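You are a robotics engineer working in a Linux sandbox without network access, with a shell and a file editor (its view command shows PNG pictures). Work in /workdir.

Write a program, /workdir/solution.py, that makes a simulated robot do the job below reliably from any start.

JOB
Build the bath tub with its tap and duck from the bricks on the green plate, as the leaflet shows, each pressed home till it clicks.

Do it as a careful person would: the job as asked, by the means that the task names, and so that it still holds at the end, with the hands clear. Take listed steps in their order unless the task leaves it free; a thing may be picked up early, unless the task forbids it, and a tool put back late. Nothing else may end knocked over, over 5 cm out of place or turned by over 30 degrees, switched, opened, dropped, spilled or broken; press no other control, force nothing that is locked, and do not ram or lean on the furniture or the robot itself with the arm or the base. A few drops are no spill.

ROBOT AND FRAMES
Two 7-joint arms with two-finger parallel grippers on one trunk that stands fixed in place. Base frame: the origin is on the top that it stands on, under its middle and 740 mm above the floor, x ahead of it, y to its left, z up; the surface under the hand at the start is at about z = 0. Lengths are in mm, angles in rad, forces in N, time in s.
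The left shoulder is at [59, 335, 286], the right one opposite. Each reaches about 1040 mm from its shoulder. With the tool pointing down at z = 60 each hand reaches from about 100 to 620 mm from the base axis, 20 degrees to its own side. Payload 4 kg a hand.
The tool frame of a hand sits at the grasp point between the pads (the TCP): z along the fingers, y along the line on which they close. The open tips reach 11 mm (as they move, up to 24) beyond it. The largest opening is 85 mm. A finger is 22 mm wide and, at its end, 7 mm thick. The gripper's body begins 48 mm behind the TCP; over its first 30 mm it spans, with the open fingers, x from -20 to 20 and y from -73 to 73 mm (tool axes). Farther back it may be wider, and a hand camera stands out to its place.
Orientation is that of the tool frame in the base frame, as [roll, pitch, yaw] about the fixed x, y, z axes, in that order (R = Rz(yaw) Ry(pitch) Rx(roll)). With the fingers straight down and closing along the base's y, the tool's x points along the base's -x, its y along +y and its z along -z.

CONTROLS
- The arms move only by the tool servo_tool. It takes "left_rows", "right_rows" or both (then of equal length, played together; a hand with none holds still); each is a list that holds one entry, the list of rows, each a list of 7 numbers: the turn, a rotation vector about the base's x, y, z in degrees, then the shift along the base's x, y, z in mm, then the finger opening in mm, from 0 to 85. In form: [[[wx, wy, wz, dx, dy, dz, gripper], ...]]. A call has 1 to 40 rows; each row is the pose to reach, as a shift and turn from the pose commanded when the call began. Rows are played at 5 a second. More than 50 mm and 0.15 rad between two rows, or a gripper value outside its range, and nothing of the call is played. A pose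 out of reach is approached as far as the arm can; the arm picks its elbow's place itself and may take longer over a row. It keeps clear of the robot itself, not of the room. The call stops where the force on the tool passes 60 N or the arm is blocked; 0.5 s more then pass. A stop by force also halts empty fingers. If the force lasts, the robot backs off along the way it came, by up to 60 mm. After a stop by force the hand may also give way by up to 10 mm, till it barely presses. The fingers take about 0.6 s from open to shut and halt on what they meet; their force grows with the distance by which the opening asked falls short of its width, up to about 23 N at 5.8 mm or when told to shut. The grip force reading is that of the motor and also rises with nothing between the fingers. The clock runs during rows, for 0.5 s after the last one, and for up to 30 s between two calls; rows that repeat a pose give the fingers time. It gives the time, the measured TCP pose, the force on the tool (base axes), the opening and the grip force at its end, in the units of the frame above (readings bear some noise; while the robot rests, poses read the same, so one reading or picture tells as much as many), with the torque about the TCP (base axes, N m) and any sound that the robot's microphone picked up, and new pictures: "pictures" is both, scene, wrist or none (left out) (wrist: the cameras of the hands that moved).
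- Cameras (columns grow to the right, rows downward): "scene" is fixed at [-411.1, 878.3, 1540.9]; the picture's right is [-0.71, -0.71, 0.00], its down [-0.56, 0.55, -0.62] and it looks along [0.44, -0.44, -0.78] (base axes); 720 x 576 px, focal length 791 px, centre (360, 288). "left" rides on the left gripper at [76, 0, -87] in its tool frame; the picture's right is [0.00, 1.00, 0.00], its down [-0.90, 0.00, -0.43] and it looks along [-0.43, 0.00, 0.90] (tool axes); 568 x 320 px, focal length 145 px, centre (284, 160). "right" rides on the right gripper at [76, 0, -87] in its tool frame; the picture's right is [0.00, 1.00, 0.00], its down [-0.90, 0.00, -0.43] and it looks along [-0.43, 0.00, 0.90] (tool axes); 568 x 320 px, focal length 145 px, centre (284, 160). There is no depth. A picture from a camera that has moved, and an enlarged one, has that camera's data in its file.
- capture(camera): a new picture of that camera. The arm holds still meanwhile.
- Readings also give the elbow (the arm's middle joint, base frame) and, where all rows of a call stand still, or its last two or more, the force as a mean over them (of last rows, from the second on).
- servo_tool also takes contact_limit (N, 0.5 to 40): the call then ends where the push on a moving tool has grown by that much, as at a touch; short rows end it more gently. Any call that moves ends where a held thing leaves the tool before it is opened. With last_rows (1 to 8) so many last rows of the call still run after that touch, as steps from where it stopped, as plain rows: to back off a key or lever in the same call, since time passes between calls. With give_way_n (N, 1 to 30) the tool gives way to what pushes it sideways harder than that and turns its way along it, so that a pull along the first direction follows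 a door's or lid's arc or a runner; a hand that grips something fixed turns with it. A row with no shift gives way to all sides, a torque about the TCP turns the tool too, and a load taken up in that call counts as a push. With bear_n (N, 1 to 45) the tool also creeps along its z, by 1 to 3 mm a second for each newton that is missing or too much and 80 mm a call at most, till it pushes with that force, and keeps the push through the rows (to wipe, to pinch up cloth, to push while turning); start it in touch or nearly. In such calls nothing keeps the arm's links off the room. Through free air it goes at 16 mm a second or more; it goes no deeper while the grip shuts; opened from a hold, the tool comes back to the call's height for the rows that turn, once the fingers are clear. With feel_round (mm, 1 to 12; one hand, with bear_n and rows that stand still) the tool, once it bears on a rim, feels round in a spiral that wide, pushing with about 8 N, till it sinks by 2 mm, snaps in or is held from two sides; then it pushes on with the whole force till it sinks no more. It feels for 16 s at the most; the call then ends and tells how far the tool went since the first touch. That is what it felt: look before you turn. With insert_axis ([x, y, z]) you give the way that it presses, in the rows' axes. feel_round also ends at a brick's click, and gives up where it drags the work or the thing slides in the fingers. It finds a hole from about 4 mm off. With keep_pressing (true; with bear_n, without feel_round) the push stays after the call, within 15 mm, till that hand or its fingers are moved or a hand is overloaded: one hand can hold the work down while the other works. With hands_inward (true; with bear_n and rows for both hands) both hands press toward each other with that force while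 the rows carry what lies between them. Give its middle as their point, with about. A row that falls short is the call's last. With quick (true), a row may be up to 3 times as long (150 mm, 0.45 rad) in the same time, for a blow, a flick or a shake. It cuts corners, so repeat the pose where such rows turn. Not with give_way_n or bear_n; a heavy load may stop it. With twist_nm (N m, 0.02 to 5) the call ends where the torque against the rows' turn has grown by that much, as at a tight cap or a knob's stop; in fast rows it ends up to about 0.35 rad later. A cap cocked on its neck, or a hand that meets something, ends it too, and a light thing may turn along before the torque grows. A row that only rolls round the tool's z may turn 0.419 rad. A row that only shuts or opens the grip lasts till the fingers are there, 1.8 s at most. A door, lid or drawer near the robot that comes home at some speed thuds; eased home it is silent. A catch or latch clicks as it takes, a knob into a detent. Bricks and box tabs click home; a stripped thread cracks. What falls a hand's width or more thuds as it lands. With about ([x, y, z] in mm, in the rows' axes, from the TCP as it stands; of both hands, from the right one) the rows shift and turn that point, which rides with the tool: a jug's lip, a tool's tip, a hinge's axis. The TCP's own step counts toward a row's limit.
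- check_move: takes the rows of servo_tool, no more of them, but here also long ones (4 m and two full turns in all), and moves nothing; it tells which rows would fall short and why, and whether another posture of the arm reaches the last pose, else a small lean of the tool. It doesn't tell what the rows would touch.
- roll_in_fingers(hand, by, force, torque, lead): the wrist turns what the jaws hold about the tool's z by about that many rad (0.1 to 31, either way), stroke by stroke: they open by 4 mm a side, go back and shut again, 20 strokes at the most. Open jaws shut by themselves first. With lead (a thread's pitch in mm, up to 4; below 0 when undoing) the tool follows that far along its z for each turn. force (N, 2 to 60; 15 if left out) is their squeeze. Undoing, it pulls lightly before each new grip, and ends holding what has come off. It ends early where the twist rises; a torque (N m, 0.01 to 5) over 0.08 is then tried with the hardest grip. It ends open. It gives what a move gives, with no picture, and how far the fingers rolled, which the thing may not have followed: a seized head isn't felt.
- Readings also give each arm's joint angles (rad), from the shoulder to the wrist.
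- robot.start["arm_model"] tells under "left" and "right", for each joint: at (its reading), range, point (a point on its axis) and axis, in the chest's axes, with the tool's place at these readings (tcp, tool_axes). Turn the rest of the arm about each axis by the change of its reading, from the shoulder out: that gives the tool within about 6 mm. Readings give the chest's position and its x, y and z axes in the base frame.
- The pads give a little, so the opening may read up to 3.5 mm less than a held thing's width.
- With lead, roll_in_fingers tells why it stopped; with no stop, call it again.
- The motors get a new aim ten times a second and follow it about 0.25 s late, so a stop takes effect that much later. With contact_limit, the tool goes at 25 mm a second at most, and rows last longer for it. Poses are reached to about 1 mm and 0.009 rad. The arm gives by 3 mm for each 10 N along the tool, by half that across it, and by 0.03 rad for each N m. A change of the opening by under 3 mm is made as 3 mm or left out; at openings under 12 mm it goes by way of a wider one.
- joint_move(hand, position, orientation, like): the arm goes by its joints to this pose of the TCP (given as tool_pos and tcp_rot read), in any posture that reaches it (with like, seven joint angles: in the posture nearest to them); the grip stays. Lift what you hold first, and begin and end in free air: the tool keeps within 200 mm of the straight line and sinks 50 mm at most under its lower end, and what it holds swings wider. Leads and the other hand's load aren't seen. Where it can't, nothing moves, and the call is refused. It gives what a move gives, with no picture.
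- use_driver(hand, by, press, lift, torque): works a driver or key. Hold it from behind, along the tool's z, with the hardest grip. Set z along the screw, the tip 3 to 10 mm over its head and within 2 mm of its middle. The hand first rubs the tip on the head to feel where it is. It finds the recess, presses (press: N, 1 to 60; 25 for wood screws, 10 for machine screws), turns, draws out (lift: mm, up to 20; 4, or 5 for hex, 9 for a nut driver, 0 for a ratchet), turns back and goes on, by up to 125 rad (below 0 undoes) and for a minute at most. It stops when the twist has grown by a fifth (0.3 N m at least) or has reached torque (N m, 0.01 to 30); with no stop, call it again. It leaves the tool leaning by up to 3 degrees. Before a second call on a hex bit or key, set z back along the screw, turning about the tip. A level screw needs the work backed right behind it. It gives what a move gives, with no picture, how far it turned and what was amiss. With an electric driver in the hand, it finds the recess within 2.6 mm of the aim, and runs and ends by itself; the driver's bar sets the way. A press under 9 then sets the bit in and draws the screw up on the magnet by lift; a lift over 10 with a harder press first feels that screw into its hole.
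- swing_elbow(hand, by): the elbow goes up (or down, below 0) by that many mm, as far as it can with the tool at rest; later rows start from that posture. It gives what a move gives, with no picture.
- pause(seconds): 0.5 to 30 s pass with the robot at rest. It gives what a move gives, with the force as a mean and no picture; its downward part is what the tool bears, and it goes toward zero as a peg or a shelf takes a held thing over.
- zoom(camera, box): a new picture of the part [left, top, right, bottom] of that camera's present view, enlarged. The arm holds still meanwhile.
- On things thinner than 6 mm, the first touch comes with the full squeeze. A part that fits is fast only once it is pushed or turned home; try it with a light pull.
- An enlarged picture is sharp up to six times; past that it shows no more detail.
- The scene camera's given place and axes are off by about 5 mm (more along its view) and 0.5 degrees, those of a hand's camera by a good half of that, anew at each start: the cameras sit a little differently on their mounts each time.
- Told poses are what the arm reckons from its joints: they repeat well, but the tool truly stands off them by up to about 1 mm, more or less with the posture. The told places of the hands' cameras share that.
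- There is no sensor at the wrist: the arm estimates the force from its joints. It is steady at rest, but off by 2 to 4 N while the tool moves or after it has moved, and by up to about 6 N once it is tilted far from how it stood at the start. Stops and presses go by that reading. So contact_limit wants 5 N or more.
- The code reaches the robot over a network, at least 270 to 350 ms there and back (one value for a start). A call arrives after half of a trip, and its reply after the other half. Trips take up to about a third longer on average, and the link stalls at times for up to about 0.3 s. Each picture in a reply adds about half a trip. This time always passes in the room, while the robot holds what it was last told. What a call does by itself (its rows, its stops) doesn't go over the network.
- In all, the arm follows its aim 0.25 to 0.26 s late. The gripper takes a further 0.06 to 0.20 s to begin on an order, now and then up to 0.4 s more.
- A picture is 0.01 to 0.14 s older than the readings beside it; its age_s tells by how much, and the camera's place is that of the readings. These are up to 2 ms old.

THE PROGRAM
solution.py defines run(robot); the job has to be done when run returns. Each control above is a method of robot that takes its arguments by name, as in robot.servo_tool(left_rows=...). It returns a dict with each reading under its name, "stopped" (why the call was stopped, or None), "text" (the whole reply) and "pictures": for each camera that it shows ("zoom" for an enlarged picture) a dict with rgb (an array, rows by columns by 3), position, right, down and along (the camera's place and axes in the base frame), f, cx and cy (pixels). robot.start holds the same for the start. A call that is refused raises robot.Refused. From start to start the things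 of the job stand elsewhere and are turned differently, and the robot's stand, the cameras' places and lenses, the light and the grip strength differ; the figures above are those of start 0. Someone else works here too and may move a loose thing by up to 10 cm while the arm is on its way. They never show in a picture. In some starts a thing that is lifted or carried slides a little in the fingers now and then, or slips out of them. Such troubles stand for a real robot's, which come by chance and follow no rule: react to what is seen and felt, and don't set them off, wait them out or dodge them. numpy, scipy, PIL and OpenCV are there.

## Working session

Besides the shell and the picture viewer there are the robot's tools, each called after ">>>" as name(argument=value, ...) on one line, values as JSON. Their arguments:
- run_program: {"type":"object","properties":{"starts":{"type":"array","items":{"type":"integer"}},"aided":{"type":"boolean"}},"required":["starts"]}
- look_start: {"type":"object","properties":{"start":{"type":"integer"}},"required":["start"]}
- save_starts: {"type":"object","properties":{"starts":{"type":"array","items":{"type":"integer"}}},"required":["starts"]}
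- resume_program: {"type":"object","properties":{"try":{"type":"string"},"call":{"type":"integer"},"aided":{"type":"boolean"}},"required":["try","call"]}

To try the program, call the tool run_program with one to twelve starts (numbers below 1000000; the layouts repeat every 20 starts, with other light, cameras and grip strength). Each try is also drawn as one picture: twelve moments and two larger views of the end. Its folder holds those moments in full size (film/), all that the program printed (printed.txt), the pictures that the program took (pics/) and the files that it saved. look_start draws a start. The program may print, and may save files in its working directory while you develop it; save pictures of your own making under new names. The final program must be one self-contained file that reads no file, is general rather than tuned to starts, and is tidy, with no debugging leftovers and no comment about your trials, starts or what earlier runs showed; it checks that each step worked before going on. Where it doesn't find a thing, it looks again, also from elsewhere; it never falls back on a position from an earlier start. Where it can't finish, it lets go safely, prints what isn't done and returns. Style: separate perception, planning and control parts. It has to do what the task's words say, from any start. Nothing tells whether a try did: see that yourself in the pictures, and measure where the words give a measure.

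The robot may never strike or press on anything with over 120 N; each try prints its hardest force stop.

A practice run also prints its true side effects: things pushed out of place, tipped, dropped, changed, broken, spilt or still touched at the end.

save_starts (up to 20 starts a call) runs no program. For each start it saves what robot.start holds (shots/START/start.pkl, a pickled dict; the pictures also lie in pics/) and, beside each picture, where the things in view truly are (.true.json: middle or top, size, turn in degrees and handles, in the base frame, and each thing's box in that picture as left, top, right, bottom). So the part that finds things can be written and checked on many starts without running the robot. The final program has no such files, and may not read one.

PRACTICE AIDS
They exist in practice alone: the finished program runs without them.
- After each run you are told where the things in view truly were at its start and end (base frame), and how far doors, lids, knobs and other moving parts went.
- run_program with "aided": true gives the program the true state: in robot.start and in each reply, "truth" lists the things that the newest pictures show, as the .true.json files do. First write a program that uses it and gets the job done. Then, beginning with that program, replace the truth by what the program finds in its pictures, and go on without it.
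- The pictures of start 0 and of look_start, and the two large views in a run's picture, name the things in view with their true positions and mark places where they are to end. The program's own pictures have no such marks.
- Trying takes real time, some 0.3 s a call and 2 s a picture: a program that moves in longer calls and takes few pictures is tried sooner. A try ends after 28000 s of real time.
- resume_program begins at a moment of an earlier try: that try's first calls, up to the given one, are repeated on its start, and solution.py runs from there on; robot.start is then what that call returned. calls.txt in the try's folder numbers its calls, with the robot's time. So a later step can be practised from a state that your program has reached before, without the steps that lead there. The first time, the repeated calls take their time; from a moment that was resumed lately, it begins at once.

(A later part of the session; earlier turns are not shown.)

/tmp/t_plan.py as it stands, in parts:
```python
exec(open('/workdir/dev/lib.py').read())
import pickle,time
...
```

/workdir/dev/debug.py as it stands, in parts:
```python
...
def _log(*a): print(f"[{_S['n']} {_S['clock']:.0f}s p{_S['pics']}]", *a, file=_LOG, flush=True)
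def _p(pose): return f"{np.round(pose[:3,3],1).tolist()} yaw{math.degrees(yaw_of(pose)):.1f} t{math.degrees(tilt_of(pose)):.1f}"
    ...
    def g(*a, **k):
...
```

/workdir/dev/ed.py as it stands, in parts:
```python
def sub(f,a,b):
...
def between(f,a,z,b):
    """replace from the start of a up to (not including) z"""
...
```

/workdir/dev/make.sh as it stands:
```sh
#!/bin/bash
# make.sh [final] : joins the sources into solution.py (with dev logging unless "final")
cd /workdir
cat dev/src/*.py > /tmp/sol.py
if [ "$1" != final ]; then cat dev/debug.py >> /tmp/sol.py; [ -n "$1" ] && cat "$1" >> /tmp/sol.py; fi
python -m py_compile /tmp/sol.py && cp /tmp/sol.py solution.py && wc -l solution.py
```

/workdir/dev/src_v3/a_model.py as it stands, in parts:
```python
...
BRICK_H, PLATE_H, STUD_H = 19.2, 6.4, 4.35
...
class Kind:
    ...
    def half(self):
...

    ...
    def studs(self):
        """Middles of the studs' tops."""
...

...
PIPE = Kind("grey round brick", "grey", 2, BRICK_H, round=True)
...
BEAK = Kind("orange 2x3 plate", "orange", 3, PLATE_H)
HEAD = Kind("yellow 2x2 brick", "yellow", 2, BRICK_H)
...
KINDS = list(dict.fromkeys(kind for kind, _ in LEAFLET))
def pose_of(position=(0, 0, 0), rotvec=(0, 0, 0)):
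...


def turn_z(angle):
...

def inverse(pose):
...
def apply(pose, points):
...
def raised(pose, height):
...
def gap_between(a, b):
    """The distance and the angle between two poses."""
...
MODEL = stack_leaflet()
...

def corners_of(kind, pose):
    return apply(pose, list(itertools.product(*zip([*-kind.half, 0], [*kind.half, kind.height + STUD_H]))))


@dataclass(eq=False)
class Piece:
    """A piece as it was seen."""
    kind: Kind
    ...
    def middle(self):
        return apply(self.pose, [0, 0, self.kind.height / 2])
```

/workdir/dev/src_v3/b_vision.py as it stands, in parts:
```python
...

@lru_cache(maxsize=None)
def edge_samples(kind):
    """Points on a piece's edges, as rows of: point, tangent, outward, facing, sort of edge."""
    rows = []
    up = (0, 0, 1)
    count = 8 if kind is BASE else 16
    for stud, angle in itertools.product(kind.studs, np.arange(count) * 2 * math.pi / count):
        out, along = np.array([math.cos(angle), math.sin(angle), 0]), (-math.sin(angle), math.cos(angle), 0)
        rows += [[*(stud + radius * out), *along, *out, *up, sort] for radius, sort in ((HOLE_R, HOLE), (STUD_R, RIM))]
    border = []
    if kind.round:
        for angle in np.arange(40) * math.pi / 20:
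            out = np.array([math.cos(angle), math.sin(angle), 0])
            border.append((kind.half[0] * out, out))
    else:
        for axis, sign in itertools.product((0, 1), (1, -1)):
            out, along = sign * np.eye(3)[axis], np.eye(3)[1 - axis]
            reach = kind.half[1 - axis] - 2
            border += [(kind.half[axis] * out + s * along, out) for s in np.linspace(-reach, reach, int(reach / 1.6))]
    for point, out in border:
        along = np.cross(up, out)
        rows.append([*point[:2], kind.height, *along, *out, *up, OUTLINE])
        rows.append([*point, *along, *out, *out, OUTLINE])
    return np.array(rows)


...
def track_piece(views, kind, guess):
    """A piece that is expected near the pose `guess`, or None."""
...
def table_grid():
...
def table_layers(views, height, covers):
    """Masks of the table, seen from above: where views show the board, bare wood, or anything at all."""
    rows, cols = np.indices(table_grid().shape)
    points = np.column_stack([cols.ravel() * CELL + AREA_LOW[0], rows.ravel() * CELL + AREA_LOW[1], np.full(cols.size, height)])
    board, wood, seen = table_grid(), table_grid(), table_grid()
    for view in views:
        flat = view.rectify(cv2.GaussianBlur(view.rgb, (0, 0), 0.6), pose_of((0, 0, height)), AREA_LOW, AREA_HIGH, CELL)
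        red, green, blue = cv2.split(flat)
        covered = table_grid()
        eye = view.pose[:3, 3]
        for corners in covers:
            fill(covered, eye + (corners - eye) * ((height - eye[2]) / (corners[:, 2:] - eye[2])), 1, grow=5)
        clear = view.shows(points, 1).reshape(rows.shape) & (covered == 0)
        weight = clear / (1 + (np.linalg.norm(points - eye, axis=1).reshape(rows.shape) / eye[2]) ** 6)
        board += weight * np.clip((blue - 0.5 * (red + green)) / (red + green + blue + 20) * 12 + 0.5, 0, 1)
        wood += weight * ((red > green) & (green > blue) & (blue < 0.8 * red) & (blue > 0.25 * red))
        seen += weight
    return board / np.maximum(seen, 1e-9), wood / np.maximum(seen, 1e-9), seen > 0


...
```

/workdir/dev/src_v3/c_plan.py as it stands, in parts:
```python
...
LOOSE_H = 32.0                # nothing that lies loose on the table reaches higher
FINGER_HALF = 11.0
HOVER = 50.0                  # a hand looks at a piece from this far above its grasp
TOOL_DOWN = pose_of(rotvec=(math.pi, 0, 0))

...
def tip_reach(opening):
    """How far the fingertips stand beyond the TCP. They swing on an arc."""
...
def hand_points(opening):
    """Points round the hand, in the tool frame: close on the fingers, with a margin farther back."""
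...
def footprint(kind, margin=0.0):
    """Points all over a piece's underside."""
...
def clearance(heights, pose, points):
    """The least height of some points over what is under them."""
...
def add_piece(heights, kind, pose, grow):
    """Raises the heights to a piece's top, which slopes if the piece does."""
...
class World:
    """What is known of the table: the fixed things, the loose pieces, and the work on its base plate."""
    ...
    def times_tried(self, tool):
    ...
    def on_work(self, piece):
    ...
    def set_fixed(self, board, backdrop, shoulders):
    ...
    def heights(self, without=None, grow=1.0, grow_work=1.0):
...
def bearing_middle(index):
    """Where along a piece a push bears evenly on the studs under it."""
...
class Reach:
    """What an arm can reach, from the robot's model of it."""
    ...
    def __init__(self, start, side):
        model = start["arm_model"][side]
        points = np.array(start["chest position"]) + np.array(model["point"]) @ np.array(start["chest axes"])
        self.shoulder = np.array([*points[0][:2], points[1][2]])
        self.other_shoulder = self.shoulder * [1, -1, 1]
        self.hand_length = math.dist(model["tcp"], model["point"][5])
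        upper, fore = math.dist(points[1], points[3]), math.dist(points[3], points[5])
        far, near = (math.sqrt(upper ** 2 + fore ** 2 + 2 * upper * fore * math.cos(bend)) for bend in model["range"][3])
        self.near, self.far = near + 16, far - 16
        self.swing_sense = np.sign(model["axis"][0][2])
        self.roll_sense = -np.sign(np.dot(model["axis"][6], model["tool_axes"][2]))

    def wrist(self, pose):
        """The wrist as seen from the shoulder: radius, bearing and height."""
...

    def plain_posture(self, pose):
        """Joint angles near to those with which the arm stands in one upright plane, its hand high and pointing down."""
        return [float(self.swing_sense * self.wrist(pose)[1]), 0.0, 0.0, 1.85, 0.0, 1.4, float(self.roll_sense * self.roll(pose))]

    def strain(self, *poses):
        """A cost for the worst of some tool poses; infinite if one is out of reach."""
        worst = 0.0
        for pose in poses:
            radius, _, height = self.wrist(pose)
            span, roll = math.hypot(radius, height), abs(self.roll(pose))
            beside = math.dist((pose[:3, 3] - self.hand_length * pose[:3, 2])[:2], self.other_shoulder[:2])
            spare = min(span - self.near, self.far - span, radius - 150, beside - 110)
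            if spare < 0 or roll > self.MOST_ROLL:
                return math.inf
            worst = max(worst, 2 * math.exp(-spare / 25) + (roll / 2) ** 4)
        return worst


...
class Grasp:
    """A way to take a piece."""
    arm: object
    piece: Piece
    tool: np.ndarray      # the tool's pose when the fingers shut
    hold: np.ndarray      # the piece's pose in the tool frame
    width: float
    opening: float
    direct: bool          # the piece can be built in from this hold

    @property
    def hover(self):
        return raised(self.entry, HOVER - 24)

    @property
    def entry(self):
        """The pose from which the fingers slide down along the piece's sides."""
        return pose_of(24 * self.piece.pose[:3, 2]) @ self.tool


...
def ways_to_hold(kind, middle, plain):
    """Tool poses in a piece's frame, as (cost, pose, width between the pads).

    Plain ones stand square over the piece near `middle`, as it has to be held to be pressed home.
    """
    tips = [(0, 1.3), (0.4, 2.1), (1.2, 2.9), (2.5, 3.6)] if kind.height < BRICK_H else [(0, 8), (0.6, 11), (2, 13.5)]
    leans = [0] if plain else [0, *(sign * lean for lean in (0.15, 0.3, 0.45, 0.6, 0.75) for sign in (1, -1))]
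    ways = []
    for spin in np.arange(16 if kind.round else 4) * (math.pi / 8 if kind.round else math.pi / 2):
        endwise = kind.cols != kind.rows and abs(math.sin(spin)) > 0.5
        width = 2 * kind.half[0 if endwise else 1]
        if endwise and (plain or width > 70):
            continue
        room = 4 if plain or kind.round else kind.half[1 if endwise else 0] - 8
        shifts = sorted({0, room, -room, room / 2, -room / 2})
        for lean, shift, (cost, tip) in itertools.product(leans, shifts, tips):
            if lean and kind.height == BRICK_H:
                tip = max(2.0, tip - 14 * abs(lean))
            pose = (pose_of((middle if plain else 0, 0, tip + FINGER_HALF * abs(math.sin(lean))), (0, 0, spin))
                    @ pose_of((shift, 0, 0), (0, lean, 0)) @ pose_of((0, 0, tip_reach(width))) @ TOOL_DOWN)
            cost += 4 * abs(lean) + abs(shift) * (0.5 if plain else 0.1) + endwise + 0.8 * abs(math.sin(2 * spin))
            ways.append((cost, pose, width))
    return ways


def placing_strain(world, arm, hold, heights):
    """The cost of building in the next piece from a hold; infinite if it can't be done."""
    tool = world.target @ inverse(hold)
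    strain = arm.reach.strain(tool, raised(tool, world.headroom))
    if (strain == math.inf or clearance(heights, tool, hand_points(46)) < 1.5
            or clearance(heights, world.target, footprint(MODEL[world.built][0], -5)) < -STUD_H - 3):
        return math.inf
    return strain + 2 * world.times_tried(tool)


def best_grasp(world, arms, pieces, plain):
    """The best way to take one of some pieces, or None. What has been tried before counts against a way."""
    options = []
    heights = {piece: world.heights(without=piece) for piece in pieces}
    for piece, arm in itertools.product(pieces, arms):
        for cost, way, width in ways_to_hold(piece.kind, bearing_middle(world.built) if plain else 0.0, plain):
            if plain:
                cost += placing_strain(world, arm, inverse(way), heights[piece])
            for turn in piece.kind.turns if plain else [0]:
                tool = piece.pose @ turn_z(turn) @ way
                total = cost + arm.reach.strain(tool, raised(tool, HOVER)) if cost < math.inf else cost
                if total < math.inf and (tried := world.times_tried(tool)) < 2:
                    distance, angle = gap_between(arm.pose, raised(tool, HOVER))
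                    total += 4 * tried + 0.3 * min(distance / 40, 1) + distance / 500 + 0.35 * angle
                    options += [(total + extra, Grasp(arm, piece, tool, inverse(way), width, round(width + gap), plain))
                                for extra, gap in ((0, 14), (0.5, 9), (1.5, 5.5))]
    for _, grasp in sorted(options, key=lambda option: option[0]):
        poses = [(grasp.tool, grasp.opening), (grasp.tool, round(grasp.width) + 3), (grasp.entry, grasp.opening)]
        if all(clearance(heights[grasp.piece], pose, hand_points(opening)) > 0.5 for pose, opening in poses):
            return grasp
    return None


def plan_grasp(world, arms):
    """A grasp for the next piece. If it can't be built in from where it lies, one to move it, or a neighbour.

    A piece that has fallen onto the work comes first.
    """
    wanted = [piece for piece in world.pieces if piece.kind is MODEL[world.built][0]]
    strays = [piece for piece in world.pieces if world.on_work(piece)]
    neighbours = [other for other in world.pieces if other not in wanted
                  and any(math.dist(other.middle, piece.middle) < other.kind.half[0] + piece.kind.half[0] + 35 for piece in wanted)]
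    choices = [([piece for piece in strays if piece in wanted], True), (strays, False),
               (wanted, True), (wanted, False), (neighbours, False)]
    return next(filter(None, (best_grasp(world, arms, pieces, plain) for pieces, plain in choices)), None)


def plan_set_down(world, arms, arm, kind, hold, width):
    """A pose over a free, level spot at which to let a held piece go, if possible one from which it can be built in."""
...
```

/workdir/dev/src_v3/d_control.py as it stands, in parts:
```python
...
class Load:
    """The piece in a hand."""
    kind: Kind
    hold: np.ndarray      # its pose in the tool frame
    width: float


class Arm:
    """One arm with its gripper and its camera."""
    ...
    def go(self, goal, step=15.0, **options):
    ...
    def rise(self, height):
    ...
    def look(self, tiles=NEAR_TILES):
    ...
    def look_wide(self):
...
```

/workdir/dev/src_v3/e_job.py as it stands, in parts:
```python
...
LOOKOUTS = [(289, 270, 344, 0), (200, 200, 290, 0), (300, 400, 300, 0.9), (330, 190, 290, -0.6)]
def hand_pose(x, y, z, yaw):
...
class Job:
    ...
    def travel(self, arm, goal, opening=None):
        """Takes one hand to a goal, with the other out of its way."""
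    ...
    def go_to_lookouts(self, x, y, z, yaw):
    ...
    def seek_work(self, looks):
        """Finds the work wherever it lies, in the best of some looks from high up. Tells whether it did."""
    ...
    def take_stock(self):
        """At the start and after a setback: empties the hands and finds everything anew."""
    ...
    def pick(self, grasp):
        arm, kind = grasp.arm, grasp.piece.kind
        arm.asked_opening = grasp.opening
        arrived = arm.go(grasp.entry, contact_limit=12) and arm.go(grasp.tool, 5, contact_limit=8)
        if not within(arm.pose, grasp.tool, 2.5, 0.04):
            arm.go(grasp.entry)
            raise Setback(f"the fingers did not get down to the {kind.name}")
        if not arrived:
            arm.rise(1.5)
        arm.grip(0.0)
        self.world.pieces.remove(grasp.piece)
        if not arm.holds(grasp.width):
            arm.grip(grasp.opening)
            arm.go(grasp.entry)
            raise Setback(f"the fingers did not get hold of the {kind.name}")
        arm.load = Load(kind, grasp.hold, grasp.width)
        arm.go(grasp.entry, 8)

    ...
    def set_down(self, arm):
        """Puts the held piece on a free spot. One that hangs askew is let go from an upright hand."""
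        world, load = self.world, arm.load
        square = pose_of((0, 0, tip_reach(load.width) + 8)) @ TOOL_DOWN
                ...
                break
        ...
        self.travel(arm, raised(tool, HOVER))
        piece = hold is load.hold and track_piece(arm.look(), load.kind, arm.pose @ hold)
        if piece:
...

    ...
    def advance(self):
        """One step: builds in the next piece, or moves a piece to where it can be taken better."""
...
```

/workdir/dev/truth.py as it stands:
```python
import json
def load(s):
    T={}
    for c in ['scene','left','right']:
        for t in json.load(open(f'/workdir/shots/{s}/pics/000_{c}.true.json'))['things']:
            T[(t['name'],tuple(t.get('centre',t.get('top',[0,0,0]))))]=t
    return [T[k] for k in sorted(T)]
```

```bash
cd /workdir; cat dev/ed.py; cat > /tmp/e3.py <<'E'
import sys; sys.path.insert(0,'/workdir/dev')
from ed import *
sub('a_model','''def corners_of(kind, pose):
    return apply(pose, list(itertools.product(*zip([*-kind.half, 0], [*kind.half, kind.height + STUD_H]))))
''','''def corners_of(kind, pose):
    """The corners of the room that a piece takes, with its studs."""
    ring = itertools.product((1, -1), repeat=2)
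    if kind.round:
        ring = [(math.cos(angle), math.sin(angle)) for angle in np.arange(16) * math.pi / 8]
    return apply(pose, [[*(kind.half * corner), z] for corner in ring for z in (0, kind.height + STUD_H)])
''')
sub('a_model','''        return apply(self.pose, [0, 0, self.kind.height / 2])
''','''        return apply(self.pose, [0, 0, self.kind.height / 2])

    @property
    def fallen(self):
        return self.pose[2, 2] < 0.9
''')
sub('c_plan','''    if kind.round:
        corners = apply(pose, [[kind.half[0] * math.cos(a), kind.half[0] * math.sin(a), z]
                               for a in np.arange(16) * math.pi / 8 for z in (0, kind.height + STUD_H)])
    rows, cols''','''    rows, cols''')
sub('c_plan','''        upper, fore = math.dist(points[1], points[3]), math.dist(points[3], points[5])
        far, near = (math.sqrt(upper ** 2 + fore ** 2 + 2 * upper * fore * math.cos(bend)) for bend in model["range"][3])
        self.near, self.far = near + 16, far - 16
''','''        self.upper, self.fore = upper, fore = math.dist(points[1], points[3]), math.dist(points[3], points[5])
        far, near = (math.sqrt(upper ** 2 + fore ** 2 + 2 * upper * fore * math.cos(bend)) for bend in model["range"][3])
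        self.near, self.far = near + 16, far - 16
        self.most_bend = model["range"][5][1] - 0.2
''')
sub('c_plan','''    def plain_posture(self, pose):''','''    def bend(self, pose):
        """The angle between the forearm and the hand, with the elbow up."""
        radius, bearing, height = self.wrist(pose)
        span = math.hypot(radius, height)
        slope = math.atan2(height, radius) - math.acos((self.fore ** 2 + span ** 2 - self.upper ** 2) / (2 * self.fore * span))
        forearm = [math.cos(slope) * math.cos(bearing), math.cos(slope) * math.sin(bearing), math.sin(slope)]
        return math.acos(np.clip(pose[:3, 2] @ forearm, -1, 1))

    def plain_posture(self, pose):''')
sub('c_plan','''            if spare < 0 or roll > self.MOST_ROLL:''','''            if spare < 0 or roll > self.MOST_ROLL or self.bend(pose) > self.most_bend:''')
sub('c_plan','''    hold: np.ndarray      # the piece's pose in the tool frame
    width: float
    opening: float''','''    hold: np.ndarray      # the piece's pose in the tool frame; of a fallen piece, the pose it is to settle in
    width: float
    opening: float''')
sub('c_plan','''        return pose_of(24 * self.piece.pose[:3, 2]) @ self.tool
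''','''        return pose_of(-24 * downhill(self.tool[:3, 1])) @ self.tool


def downhill(normal):
    """The steepest way down in a plane."""
    way = normal * normal[2] - [0, 0, 1]
    return way / np.linalg.norm(way)
''')
sub('c_plan','''    """Tool poses in a piece's frame, as (cost, pose, width between the pads).
''','''    """Ways to take an upright piece, as (cost, tool pose in its frame, width between the pads, hold).
''')
sub('c_plan','''        if endwise and (plain or width > 70):''','''        if endwise and (plain or width > WIDEST):''')
sub('c_plan','''FINGER_HALF = 11.0
''','''FINGER_HALF = 11.0
WIDEST = 70.0                 # that the fingers can be set round
''')
sub('c_plan','''            ways.append((cost, pose, width))
    return ways
''','''            ways.append((cost, pose, width, inverse(pose)))
    return ways


def righting_cost(kind, up):
    """How far from upright a piece is left if it is let go on the table with the direction `up`, in its frame, on top."""
    across = math.hypot(up[0], up[1])
    reach = kind.half[int(abs(up[1]) > abs(up[0]))]
    if across / reach < abs(up[2]) / (kind.height / 2 + 3):
        return 2 * math.asin(min(1.0, across)) + (0 if up[2] > 0 else 20)
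    too_long = abs(up[1]) > abs(up[0]) and 2 * kind.half[0] > WIDEST
    return 10 - 4 * up[2] + (20 if too_long else 0) + (6 if up[2] < -0.1 else 0)


def ways_to_right(piece):
    """Ways to take a fallen piece, given as those to take an upright one.

    The hand leans one way to take it, and the other way to let it go as near to upright as can be.
    """
    kind, ways = piece.kind, []
    body = np.vstack([footprint(kind) + [0, 0, z] for z in np.linspace(0, kind.height, round(kind.height / 3) + 1)])
    spins = np.arange(16 if kind.round else 4) * (math.pi / 8 if kind.round else math.pi / 2)
    leans = np.arange(-4, 8) * 0.175
    releases = [TOOL_DOWN @ pose_of(rotvec=(0, lean, 0)) for lean in leans]
    for closing in np.array([*((math.cos(spin), math.sin(spin), 0) for spin in spins), (0, 0, 1), (0, 0, -1)]):
        width = kind.height + STUD_H if closing[2] else 2 * np.linalg.norm(kind.half * closing[:2])
        jaws = piece.pose[:3, :3] @ closing
        if width > WIDEST or abs(jaws[2]) > 0.6:
            continue
        level = pose_of(piece.middle)
        level[:3, :3] = np.column_stack([np.cross(jaws, downhill(jaws)), jaws, downhill(jaws)])
        face = body[body @ closing > (body @ closing).max() - 1.5]
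        hand_lows = [apply(release, hand_points(round(width + 10)))[:, 2].min() for release in releases]
        for lean in leans:
            frame = inverse(piece.pose) @ level @ pose_of(rotvec=(0, lean, 0))
            x, _, z = apply(inverse(frame), face).T
            costs = [righting_cost(kind, (release @ inverse(frame))[2, :3]) for release in releases] + np.abs(leans)
            for shift, depth in itertools.product(range(-48, 49, 8), (6, 9, 13, 18, 24)):
                under = z[np.abs(x - shift) < FINGER_HALF - 2]
                if len(under) < 3 or (touching := np.sum(under < under.min() + depth - 1)) < 3 or z.min() < under.min() + depth - 50:
                    continue
                hold = inverse(frame @ pose_of((shift, 0, under.min() + depth - tip_reach(width))))
                for cost, release, hand_low in sorted(zip(costs, releases, hand_lows), key=lambda option: option[0]):
                    ground = corners_of(kind, release @ hold)[:, 2].min()
                    if hand_low > ground + 2:
                        lengthwise = math.pi / 2 * (abs(closing[0]) > 0.9)
                        rest = pose_of((*apply(release @ hold, [0, 0, kind.height / 2])[:2], ground), (0, 0, lengthwise))
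                        cost += abs(lean) + 3 * abs(jaws[2]) + 8 / touching + 0.02 * abs(shift)
                        ways.append((cost, inverse(hold), width, inverse(release) @ rest))
                        break
    return ways
''')
sub('c_plan','''    for piece, arm in itertools.product(pieces, arms):
        for cost, way, width in ways_to_hold(piece.kind, bearing_middle(world.built) if plain else 0.0, plain):
            if plain:
                cost += placing_strain(world, arm, inverse(way), heights[piece])
''','''    for piece in pieces:
        if piece.fallen:
            ways = [] if plain else ways_to_right(piece)
        else:
            ways = ways_to_hold(piece.kind, bearing_middle(world.built) if plain else 0.0, plain)
        for arm, (cost, way, width, hold) in itertools.product(arms, ways):
            if plain:
                cost += placing_strain(world, arm, hold, heights[piece])
''')
sub('c_plan','''Grasp(arm, piece, tool, inverse(way), width,''','''Grasp(arm, piece, tool, hold, width,''')
sub('c_plan','''    A piece that has fallen onto the work comes first.''','''    A piece that has fallen over, or onto the work, comes first.''')
sub('c_plan','''if world.on_work(piece)]
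    neighbours''','''if piece.fallen or world.on_work(piece)]
    neighbours''')
E
python /tmp/e3.py; cat dev/t_plan.py | head -40
```

```text
def sub(f,a,b):
    p='/workdir/dev/src/'+f.removesuffix('.py')+'.py'; s=open(p).read(); assert s.count(a)==1,(f,a[:80],s.count(a)); open(p,'w').write(s.replace(a,b))
def between(f,a,z,b):
    """replace from the start of a up to (not including) z"""
    p='/workdir/dev/src/'+f.removesuffix('.py')+'.py'; s=open(p).read(); assert s.count(a)==1,(f,a,s.count(a)); i=s.index(a); j=s.index(z,i+1) if z else len(s); open(p,'w').write(s[:i]+b+s[j:])
exec(open('/workdir/dev/lib.py').read())
import pickle,time
from truth import load
NAMES={'pink round':FOOT,'white two-by-eight':WHITE_8,'white two-by-four':WHITE_4,'white two-by-two':WHITE_2,'light blue':WATER,'grey round':PIPE,'grey two-by-three':SPOUT,'yellow two-by-three':BODY,'orange':BEAK,'yellow two-by-two':HEAD}
class A:
    def __init__(s,st,side):
        s.side=side; s.reach=Reach(st,side); s.pose=pose_of((250,560 if side=='left' else -560,330))@turn_z(0.8 if side=='left' else -0.8)@TOOL_DOWN; s.joints=np.zeros(7); s.opening=46
for s in range(20):
    st=pickle.load(open(f'/workdir/shots/{s}/start.pkl','rb')); arms=[A(st,'left'),A(st,'right')]
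    w=World(); T=load(s); bd=table_grid()
    for t in T:
        if 'leaflet' in t['name']:
            x0=t['centre'][0]-96
            for k in range(0,140,2): fill(bd,[[x0+k,95],[x0+k,640],[800,640],[800,95]],min(275,10+2*k))
        if 'green' in t['name']: w.work=pose_of((*t['centre'][:2],6),(0,0,math.radians(t['yaw'])))
        for n,k in NAMES.items():
            if t['name'].startswith(n): w.pieces.append(Piece(k,pose_of((*t['centre'][:2],0.0),(0,0,math.radians(t['yaw'])))))
    w.set_fixed(None,bd,[a.reach.shoulder for a in arms])
    out=[str([k.name for k in w.missing])]; t0=time.time()
    while w.built<14:
        g=plan_grasp(w,arms)
        if g is None: out.append('NONE'); w.built+=1; continue
        r=route(g.arm,g.hover,w.travel_heights())
        w.pieces.remove(g.piece)
        tag=g.arm.side[0].upper()+('' if g.opening==46 else str(g.opening))
        if g.direct: w.built+=1; out.append(tag)
        else:
            g.arm.pose=g.hover
            p=plan_set_down(w,arms,g.arm,g.piece.kind,g.hold,g.width)
            out.append(f"[{tag} lean{math.degrees(tilt_of(g.tool)):.0f} {g.piece.kind.name} {g.piece.pose[:2,3].round().astype(int).tolist()}->{p[:2,3].round().astype(int).tolist()}]")
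            w.pieces.append(Piece(g.piece.kind,p))
            g.arm.__init__(st,g.arm.side)
        if len(out)>30: break
    print(s,f'{time.time()-t0:.1f}s',' '.join(out))
```

```bash
cd /workdir; cat > dev/t_right.py <<'E'
exec(open('/workdir/dev/lib.py').read())
import pickle,time
class A:
    def __init__(s,st,side):
        s.side=side; s.reach=Reach(st,side); s.pose=pose_of((250,560 if side=='left' else -560,330))@turn_z(0.8 if side=='left' else -0.8)@TOOL_DOWN; s.joints=np.zeros(7); s.opening=46
st=pickle.load(open(f'/workdir/shots/0/start.pkl','rb')); rng=np.random.default_rng(int(sys.argv[1]))
for kind in KINDS:
  if kind in (PIPE,HEAD,BEAK): continue
  for name,rv in (('side',(math.pi/2,0,0)),('end',(0,math.pi/2,0)),('over',(math.pi,0,0)),('lean',(0.7,0.3,0))):
    arms=[A(st,'left'),A(st,'right')]; w=World(); w.work=pose_of((350,50,6)); w.set_fixed(None,table_grid(),[a.reach.shoulder for a in arms])
    pose=pose_of((rng.uniform(220,450),rng.choice([-1,1])*rng.uniform(150,400),0),(0,0,rng.uniform(-3,3)))@pose_of(rotvec=rv)
    pose=raised(pose,-corners_of(kind,pose)[:,2].min()); w.pieces=[Piece(kind,pose)]
    t0=time.time(); g=plan_grasp(w,arms); t1=time.time()
    if g is None: print(kind.name,name,'NONE'); continue
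    g.arm.pose=g.hover; w.pieces=[]
    p=plan_set_down(w,arms,g.arm,kind,g.hold,g.width); tool=p@inverse(g.hold); true=tool@inverse(g.tool)@pose
    sl=lambda t:math.degrees(math.asin(t[2,0]))
    print(f"{kind.name[-16:]:16} {name} {g.arm.side[0]} w{g.width:.0f} pick{sl(g.tool):.0f} put{sl(tool):.0f} tilt{math.degrees(math.acos(true[2,2])):.0f} tips{apply(inverse(pose)@g.tool,[0,0,tip_reach(g.width)]).round().astype(int)} bend{g.arm.reach.bend(g.tool):.1f},{g.arm.reach.bend(tool):.1f} {t1-t0:.1f}s {time.time()-t1:.1f}s")
E
python dev/t_right.py 0
```

```text
pink round brick side l w32 pick10 put-40 tilt40 tips[ 0 -7  8] bend0.2,1.4 0.9s 0.2s
pink round brick end r w32 pick-40 put40 tilt10 tips[3 0 7] bend1.3,0.8 0.8s 0.2s
pink round brick over l w32 pick-40 put70 tilt70 tips[ 0 -2 12] bend1.3,1.1 1.1s 0.2s
pink round brick lean l w32 pick-40 put-40 tilt44 tips[ 2 -5  9] bend0.8,1.2 0.9s 0.2s
white 2x8 brick  side l w24 pick-10 put40 tilt90 tips[-1 -7 10] bend0.6,0.9 0.2s 0.0s
white 2x8 brick  end r w32 pick-10 put-40 tilt60 tips[-40   0   3] bend0.8,1.5 0.4s 0.0s
white 2x8 brick  over r w32 pick-40 put70 tilt70 tips[ 0  0 10] bend0.9,1.2 0.2s 0.0s
white 2x8 brick lean NONE
white 2x4 brick  side l w64 pick0 put-40 tilt50 tips[ 0 -8 10] bend0.3,1.0 0.4s 0.0s
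white 2x4 brick  end l w32 pick-40 put50 tilt0 tips[ 0  0 10] bend1.1,0.8 0.3s 0.0s
white 2x4 brick  over r w32 pick-40 put70 tilt70 tips[ 4  0 14] bend1.1,1.2 0.4s 0.0s
white 2x4 brick  lean r w64 pick0 put-40 tilt1 tips[0 0 9] bend0.5,1.2 0.1s 0.0s
white 2x2 brick  side l w32 pick-20 put60 tilt10 tips[ 0  0 10] bend0.7,1.0 0.3s 0.0s
white 2x2 brick  end l w32 pick0 put60 tilt30 tips[ 8  0 10] bend1.2,1.4 0.3s 0.0s
white 2x2 brick  over r w32 pick-40 put70 tilt70 tips[ 4  0 15] bend1.1,1.3 0.4s 0.0s
white 2x2 brick  lean l w32 pick-19 put-40 tilt21 tips[ 0 -5  7] bend0.7,1.2 0.2s 0.0s
t blue 2x4 plate side l w64 pick0 put-40 tilt50 tips[ 0 -8  3] bend0.2,1.2 0.4s 0.0s
t blue 2x4 plate end l w32 pick-0 put-40 tilt50 tips[-8  0  3] bend0.3,1.1 0.4s 0.0s
t blue 2x4 plate over l w32 pick-40 put70 tilt70 tips[-1  0  2] bend0.9,1.1 0.4s 0.0s
t blue 2x4 plate lean r w64 pick0 put-10 tilt31 tips[ 0 -5 -3] bend0.2,0.6 0.2s 0.0s
grey 2x3 plate   side l w48 pick-30 put30 tilt30 tips[ 0 -2  2] bend0.8,0.6 0.3s 0.0s
grey 2x3 plate   end l w32 pick-20 put50 tilt20 tips[0 0 3] bend0.7,0.8 0.3s 0.0s
grey 2x3 plate   over l w32 pick-40 put70 tilt70 tips[1 0 2] bend0.9,1.2 0.4s 0.0s
grey 2x3 plate   lean l w48 pick-29 put0 tilt11 tips[ 0 -1 -1] bend0.9,0.2 0.1s 0.0s
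yellow 2x3 brick side r w48 pick-40 put50 tilt0 tips[ 0  0 10] bend1.0,0.9 0.3s 0.0s
yellow 2x3 brick end r w32 pick0 put70 tilt20 tips[ 0  0 10] bend1.3,1.3 0.3s 0.0s
yellow 2x3 brick over l w32 pick-40 put70 tilt70 tips[ 4  0 14] bend1.5,1.1 0.4s 0.0s
yellow 2x3 brick lean r w48 pick-38 put0 tilt1 tips[0 0 1] bend1.2,0.5 0.2s 0.0s
```

```bash
cd /workdir; cat > /tmp/e4.py <<'E'
import sys; sys.path.insert(0,'/workdir/dev')
from ed import *
between('c_plan','def righting_cost(','def placing_strain','''def rightings_left(kind, pose):
    """How often a piece has yet to be turned to stand upright, once it has settled on the table from a pose."""
    x, y, z = np.abs(pose[2, :3]) / [*kind.half, kind.height / 2 + 1.5]
    if z > (math.hypot(x, y) if kind.round else max(x, y)):
        return 0 if pose[2, 2] > 0 else 2
    return 2 if y > x and 2 * kind.half[0] > WIDEST else 1


def pad_places(face):
    """Where the fingertips can stand on a face, given as points in the tool's axes: as (cost, x, z)."""
    x, _, z = face.T
    for shift, depth in itertools.product(range(-48, 49, 6), (6, 9, 13, 18, 24)):
        under = z[np.abs(x - shift) < FINGER_HALF - 2]
        tips = under.min(initial=math.inf) + depth
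        touching = np.sum(under < tips - 1)
        if touching >= 3 and z.min() > tips - 50:
            yield 8 / touching + 0.02 * abs(shift), shift, tips


def ways_to_right(piece):
    """Ways to take a fallen piece, in the same form.

    The hand leans one way to take it, and the other way to let it go as near to upright as can be.
    """
    kind, ways = piece.kind, []
    body = np.vstack([footprint(kind) + [0, 0, z] for z in np.linspace(0, kind.height, round(kind.height / 3) + 1)])
    leans = {lean: pose_of(rotvec=(0, lean, 0)) for lean in np.arange(-4, 8) * 0.175}
    doubts = [pose_of(rotvec=(0, doubt, 0)) for doubt in np.linspace(-0.4, 0.4, 5)]
    for closing in np.array([*((math.cos(spin), math.sin(spin), 0) for spin in spins_of(kind)), (0, 0, 1), (0, 0, -1)]):
        width = kind.height + STUD_H if closing[2] else 2 * np.linalg.norm(kind.half * closing[:2])
        jaws = piece.pose[:3, :3] @ closing
        if width > WIDEST or abs(jaws[2]) > 0.72:
            continue
        level = pose_of(piece.middle)
        level[:3, :3] = np.column_stack([np.cross(jaws, downhill(jaws)), jaws, downhill(jaws)])
        face = body[body @ closing > (body @ closing).max() - 1.5]
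        lowest = {lean: apply(TOOL_DOWN @ turn, hand_points(round(width + 10)))[:, 2].min() for lean, turn in leans.items()}
        for first in leans:
            frame = inverse(piece.pose) @ level @ leans[first]
            lasts = sorted((abs(last) + 2 * sum(rightings_left(kind, TOOL_DOWN @ turn @ doubt @ inverse(frame)) for doubt in doubts), last)
                           for last, turn in leans.items())
            for grip_cost, shift, tips in pad_places(apply(inverse(frame), face)):
                tool = frame @ pose_of((shift, 0, tips - tip_reach(width)))
                for cost, last in lasts:
                    release = TOOL_DOWN @ leans[last]
                    corners = corners_of(kind, release @ inverse(tool))
                    if lowest[last] > corners[:, 2].min() + 2:
                        rest = pose_of((*corners[:, :2].mean(axis=0), corners[:, 2].min()), (0, 0, math.acos(closing[1])))
                        ways.append((cost + grip_cost + abs(first) + 3 * abs(jaws[2]), tool, width, inverse(release) @ rest))
                        break
    return ways


''')
sub('c_plan','''    for spin in np.arange(16 if kind.round else 4) * (math.pi / 8 if kind.round else math.pi / 2):
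''','''    for spin in spins_of(kind):
''')
sub('c_plan','''@lru_cache(maxsize=None)
def ways_to_hold''','''def spins_of(kind):
    """The turns about its studs at which the jaws can be set on a piece."""
    return np.linspace(0, 2 * math.pi, 16 if kind.round else 4, endpoint=False)


@lru_cache(maxsize=None)
def ways_to_hold''')
E
python /tmp/e4.py; python dev/t_right.py 0
```

```text
pink round brick side r w32 pick-10 put50 tilt30 tips[ 0 -7  8] bend1.1,0.8 1.7s 0.2s
pink round brick end r w32 pick-30 put30 tilt30 tips[8 0 5] bend1.1,0.6 1.6s 0.2s
pink round brick over l w32 pick-40 put70 tilt70 tips[ 0 -2 12] bend1.3,1.1 1.6s 0.2s
pink round brick lean l w32 pick-19 put-30 tilt31 tips[ 3 -3  7] bend0.6,1.0 1.9s 0.2s
white 2x8 brick  side l w24 pick-10 put70 tilt90 tips[-1 -7 10] bend0.6,1.1 0.3s 0.0s
white 2x8 brick  end r w32 pick-0 put-40 tilt50 tips[-51   0  10] bend0.6,1.5 0.5s 0.0s
white 2x8 brick  over r w32 pick-40 put70 tilt70 tips[ 4  0 14] bend0.9,1.2 0.3s 0.0s
white 2x8 brick  lean l w32 pick0 put0 tilt21 tips[ 4  0 -1] bend1.0,0.3 0.3s 0.0s
white 2x4 brick  side r w64 pick30 put-30 tilt30 tips[ 0 -5  7] bend0.3,1.1 0.5s 0.0s
white 2x4 brick  end l w32 pick-40 put10 tilt40 tips[ 0  0 10] bend1.1,0.3 0.4s 0.0s
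white 2x4 brick  over r w32 pick-40 put70 tilt70 tips[ 4  0 14] bend1.1,1.2 0.5s 0.0s
white 2x4 brick  lean r w64 pick-10 put-20 tilt31 tips[ 0 -4  6] bend0.6,0.8 0.4s 0.0s
white 2x2 brick  side l w32 pick-10 put50 tilt30 tips[ 0 -7  8] bend0.5,0.8 0.5s 0.0s
white 2x2 brick  end l w32 pick0 put60 tilt30 tips[ 8  0 10] bend1.2,1.4 0.4s 0.0s
white 2x2 brick  over r w32 pick-40 put70 tilt70 tips[ 4  0 15] bend1.1,1.3 0.6s 0.0s
white 2x2 brick  lean l w32 pick-19 put-30 tilt31 tips[ 0 -5  7] bend0.7,1.0 0.4s 0.0s
t blue 2x4 plate side l w64 pick0 put-40 tilt50 tips[ 0 -8  3] bend0.2,1.2 0.5s 0.0s
t blue 2x4 plate end l w32 pick-0 put-40 tilt50 tips[-8  0  3] bend0.3,1.1 0.5s 0.0s
t blue 2x4 plate over l w32 pick-40 put70 tilt70 tips[-1  0  2] bend0.9,1.1 0.6s 0.0s
t blue 2x4 plate lean r w64 pick0 put0 tilt41 tips[ 0 -5 -3] bend0.2,0.4 0.6s 0.0s
grey 2x3 plate   side l w48 pick-30 put10 tilt50 tips[ 0 -7 -1] bend0.7,0.3 0.5s 0.0s
grey 2x3 plate   end l w32 pick-20 put20 tilt50 tips[0 0 3] bend0.7,0.5 0.4s 0.0s
grey 2x3 plate   over l w32 pick-40 put70 tilt70 tips[1 0 2] bend0.9,1.2 0.6s 0.0s
grey 2x3 plate   lean l w48 pick-10 put0 tilt31 tips[ 0 -2  0] bend0.5,0.3 0.5s 0.0s
yellow 2x3 brick side r w48 pick-30 put30 tilt30 tips[ 0 -5  7] bend0.8,0.6 0.4s 0.0s
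yellow 2x3 brick end r w32 pick10 put60 tilt40 tips[-1  0  9] bend1.2,1.5 0.4s 0.0s
yellow 2x3 brick over l w32 pick-40 put70 tilt70 tips[ 4  0 14] bend1.5,1.1 0.5s 0.0s
yellow 2x3 brick lean r w48 pick-10 put0 tilt31 tips[ 0 -4  3] bend0.5,0.5 0.6s 0.0s
```

```bash
cd /workdir; cat > /tmp/e5.py <<'E'
import sys; sys.path.insert(0,'/workdir/dev')
from ed import *
sub('c_plan','''            lasts = sorted((abs(last) + 2 * sum(rightings_left(kind, TOOL_DOWN @ turn @ doubt @ inverse(frame)) for doubt in doubts), last)
                           for last, turn in leans.items())
''','''            lasts = sorted((last ** 2 + release_cost(kind, TOOL_DOWN @ turn @ inverse(frame)), last) for last, turn in leans.items())
''')
sub('c_plan','''    doubts = [pose_of(rotvec=(0, doubt, 0)) for doubt in np.linspace(-0.4, 0.4, 5)]
''','')
sub('c_plan','grip_cost + abs(first) +','grip_cost + first ** 2 +')
sub('c_plan','''def pad_places(face):''','''def release_cost(kind, pose):
    """How bad it is to let a piece go in a pose, of which the turn about y is not quite sure."""
    doubts = (pose_of(rotvec=(0, doubt, 0)) for doubt in np.linspace(-0.4, 0.4, 5))
    return 2 * sum(rightings_left(kind, doubt @ pose) for doubt in doubts) + 4 * (1 - pose[2, 2])


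def pad_places(face):''')
sub('e_job','''        arm.load = Load(kind, grasp.hold, grasp.width)''','''        arm.load = Load(kind, grasp.hold, grasp.width, grasp.piece.fallen)''')
sub('d_control','''    hold: np.ndarray      # its pose in the tool frame
    width: float
''','''    hold: np.ndarray      # its pose in the tool frame
    width: float
    fallen: bool          # it takes that pose only as it settles
''')
sub('e_job','''        piece = hold is load.hold and track_piece(''','''        piece = hold is load.hold and not load.fallen and track_piece(''')
E
python /tmp/e5.py; python dev/t_right.py 1 | awk '{printf "%s | ", $0; if (NR%2==0) print ""}' | sed 's/tips\[[^]]*\] //g; s/ [0-9.]*s [0-9.]*s//g'
cat > dev/x_gather.py <<'E'

def _pack(view):
    v = copy.copy(view); v.rgb = v.rgb.astype(np.uint8); v._edges = None
    return v.__dict__

def run(robot):
    global release_cost, MODEL
    job = Job(robot); _S["job"] = job; world = job.world
    rng = np.random.default_rng(int(abs(robot.start["left_tool_pos"][0] * 1000 + robot.start["truth"][0]["centre"][0] * 7 + robot.start["truth"][1]["centre"][1])))
    count = int(rng.choice([0, 1, 3, 4, 6, 8]))
    job.take_stock()
    while world.built < count:
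        try: job.advance()
        except Setback: job.take_stock()
    todo = list(world.pieces); rng.shuffle(todo); onwork = 0
    fallen = Piece.fallen; Piece.fallen = property(lambda self: True)
    for piece in todo:
        want = rng.choice([-0.35, -0.35, -0.35, 0.1, 0.4])
        release_cost = lambda kind, pose: 30 * abs(pose[2, 2] - want)
        try:
            grasp = best_grasp(world, job.arms, [piece], False)
            if grasp is None: continue
            arm = grasp.arm
            job.travel(arm, grasp.hover, grasp.opening); job.pick(grasp)
            spot = plan_set_down(world, job.arms, arm, piece.kind, grasp.hold, grasp.width)
            lift = rng.choice([1, 15, 30, 45])
            if onwork < 3 and rng.random() < 0.6:
                for _ in range(60):
                    p = apply(world.work, [rng.uniform(-95, 95), rng.uniform(-50, 50), 0]); cand = pose_of((*p[:2], 0), (0, 0, rng.uniform(-3, 3)))
                    h = world.heights(grow=5, grow_work=5); tool = cand @ inverse(grasp.hold)
                    up = 8 - min(clearance(h, tool, hand_points(round(grasp.width + 14))), clearance(h, cand, footprint(piece.kind, 5)))
                    if arm.reach.strain(raised(tool, up), raised(tool, up + 60)) < 1.0:
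                        spot, lift, onwork = raised(cand, up), 1, onwork + 1; break
            tool = raised(spot, lift) @ inverse(grasp.hold)
            job.travel(arm, raised(tool, 40)); arm.go(tool, contact_limit=8)
            _log("DROP", piece.kind.name, want, lift, _p(spot)); arm.release(14); arm.rise(50)
            world.pieces.append(Piece(piece.kind, spot)); add_piece(world.fixed, piece.kind, raised(spot, 20), 10)
        except Setback as e:
            for arm in job.arms:
                if arm.load: arm.release(14)
    Piece.fallen = fallen
    data = dict(built=world.built, shots=[], near=[]); truth = {}
    for lookout in LOOKOUTS[:2]:
        job.go_to_lookouts(*lookout)
        for arm in job.arms:
            wide = arm.look_wide()
            for t in _S["truth"]: truth[t["name"], tuple(np.round(np.array(t["centre"]) / 6))] = t
            data["shots"].append((_pack(wide), [_pack(v) for v in arm.look(Arm.FAR_TILES)]))
    job.seek_work([arm.look(Arm.FAR_TILES)])
    data.update(truth=list(truth.values()), work=world.work, board=world.board)
    for t in truth.values():
        if t["tilt"] > 20 and ("brick" in t["name"] or "building" in t["name"]) and "leaflet" not in t["name"]:
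            looks = []
            for _ in range(2):
                try:
                    heights, options = world.heights(grow=10, grow_work=10), []
                    for arm, quarter in itertools.product(job.arms, range(4)):
                        pose = hand_pose(*t["centre"][:2], t["centre"][2] + 100, quarter * math.pi / 2) @ pose_of((-12, 0, 0))
                        pose = raised(pose, max(0.0, 25 - clearance(heights, pose, hand_points(85))))
                        options.append((arm.reach.strain(pose) + 5 * world.times_tried(pose) + gap_between(arm.pose, pose)[0] / 200, arm, pose))
                    _, arm, pose = min(options, key=lambda option: option[0]); world.tried.append(pose)
                    job.travel(arm, pose, 85.0); looks.append([_pack(v) for v in arm.look()])
                except Setback: pass
            data["near"].append((t, looks))
    pickle.dump(data, open("data.pkl", "wb"))
    _log("END")
E
dev/make.sh dev/x_gather.py
```

```text
pink round brick side l w32 pick-40 put30 tilt20 bend0.8,0.7 | pink round brick end r w32 pick0 put60 tilt30 bend1.0,1.0 | 
pink round brick over l w32 pick-40 put70 tilt70 bend1.1,1.1 | pink round brick lean l w32 pick-10 put20 tilt14 bend0.5,0.4 | 
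white 2x8 brick  side r w24 pick-30 put50 tilt90 bend0.8,1.0 | white 2x8 brick  end r w32 pick-40 put30 tilt20 bend1.1,0.7 | 
white 2x8 brick  over r w32 pick-40 put70 tilt70 bend1.1,1.2 | white 2x8 brick  lean l w32 pick15 put30 tilt11 bend0.6,0.2 | 
white 2x4 brick  side l w64 pick40 put-30 tilt20 bend0.5,1.3 | white 2x4 brick  end l w32 pick-20 put50 tilt20 bend0.9,0.8 | 
white 2x4 brick  over r w32 pick-40 put70 tilt70 bend1.4,1.1 | white 2x4 brick  lean r w64 pick-38 put0 tilt1 bend0.9,0.2 | 
white 2x2 brick  side l w32 pick-40 put30 tilt20 bend0.8,0.5 | white 2x2 brick  end r w32 pick60 put-10 tilt20 bend0.9,0.5 | 
white 2x2 brick  over r w32 pick-40 put70 tilt70 bend1.4,1.1 | white 2x2 brick  lean l w32 pick-0 put-30 tilt11 bend0.4,1.2 | 
t blue 2x4 plate side l w64 pick20 put-40 tilt30 bend0.5,0.8 | t blue 2x4 plate end l w32 pick-30 put40 tilt20 bend0.7,0.7 | 
t blue 2x4 plate over r w32 pick-40 put70 tilt70 bend0.7,1.2 | t blue 2x4 plate lean l w64 pick-29 put0 tilt11 bend0.7,0.2 | 
grey 2x3 plate   side r w48 pick50 put-10 tilt30 bend0.7,0.5 | grey 2x3 plate   end r w32 pick-30 put30 tilt30 bend1.1,0.5 | 
grey 2x3 plate   over l w32 pick-40 put70 tilt70 bend1.3,1.2 | grey 2x3 plate   lean l w48 pick-19 put-30 tilt31 bend0.7,1.0 | 
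yellow 2x3 brick side l w48 pick30 put-40 tilt20 bend0.7,1.2 | yellow 2x3 brick end r w32 pick-30 put40 tilt20 bend0.9,0.7 | 
yellow 2x3 brick over l w32 pick-40 put70 tilt70 bend1.1,1.1 | yellow 2x3 brick lean r w48 pick-10 put20 tilt11 bend0.8,0.4 | 
1967 solution.py
```

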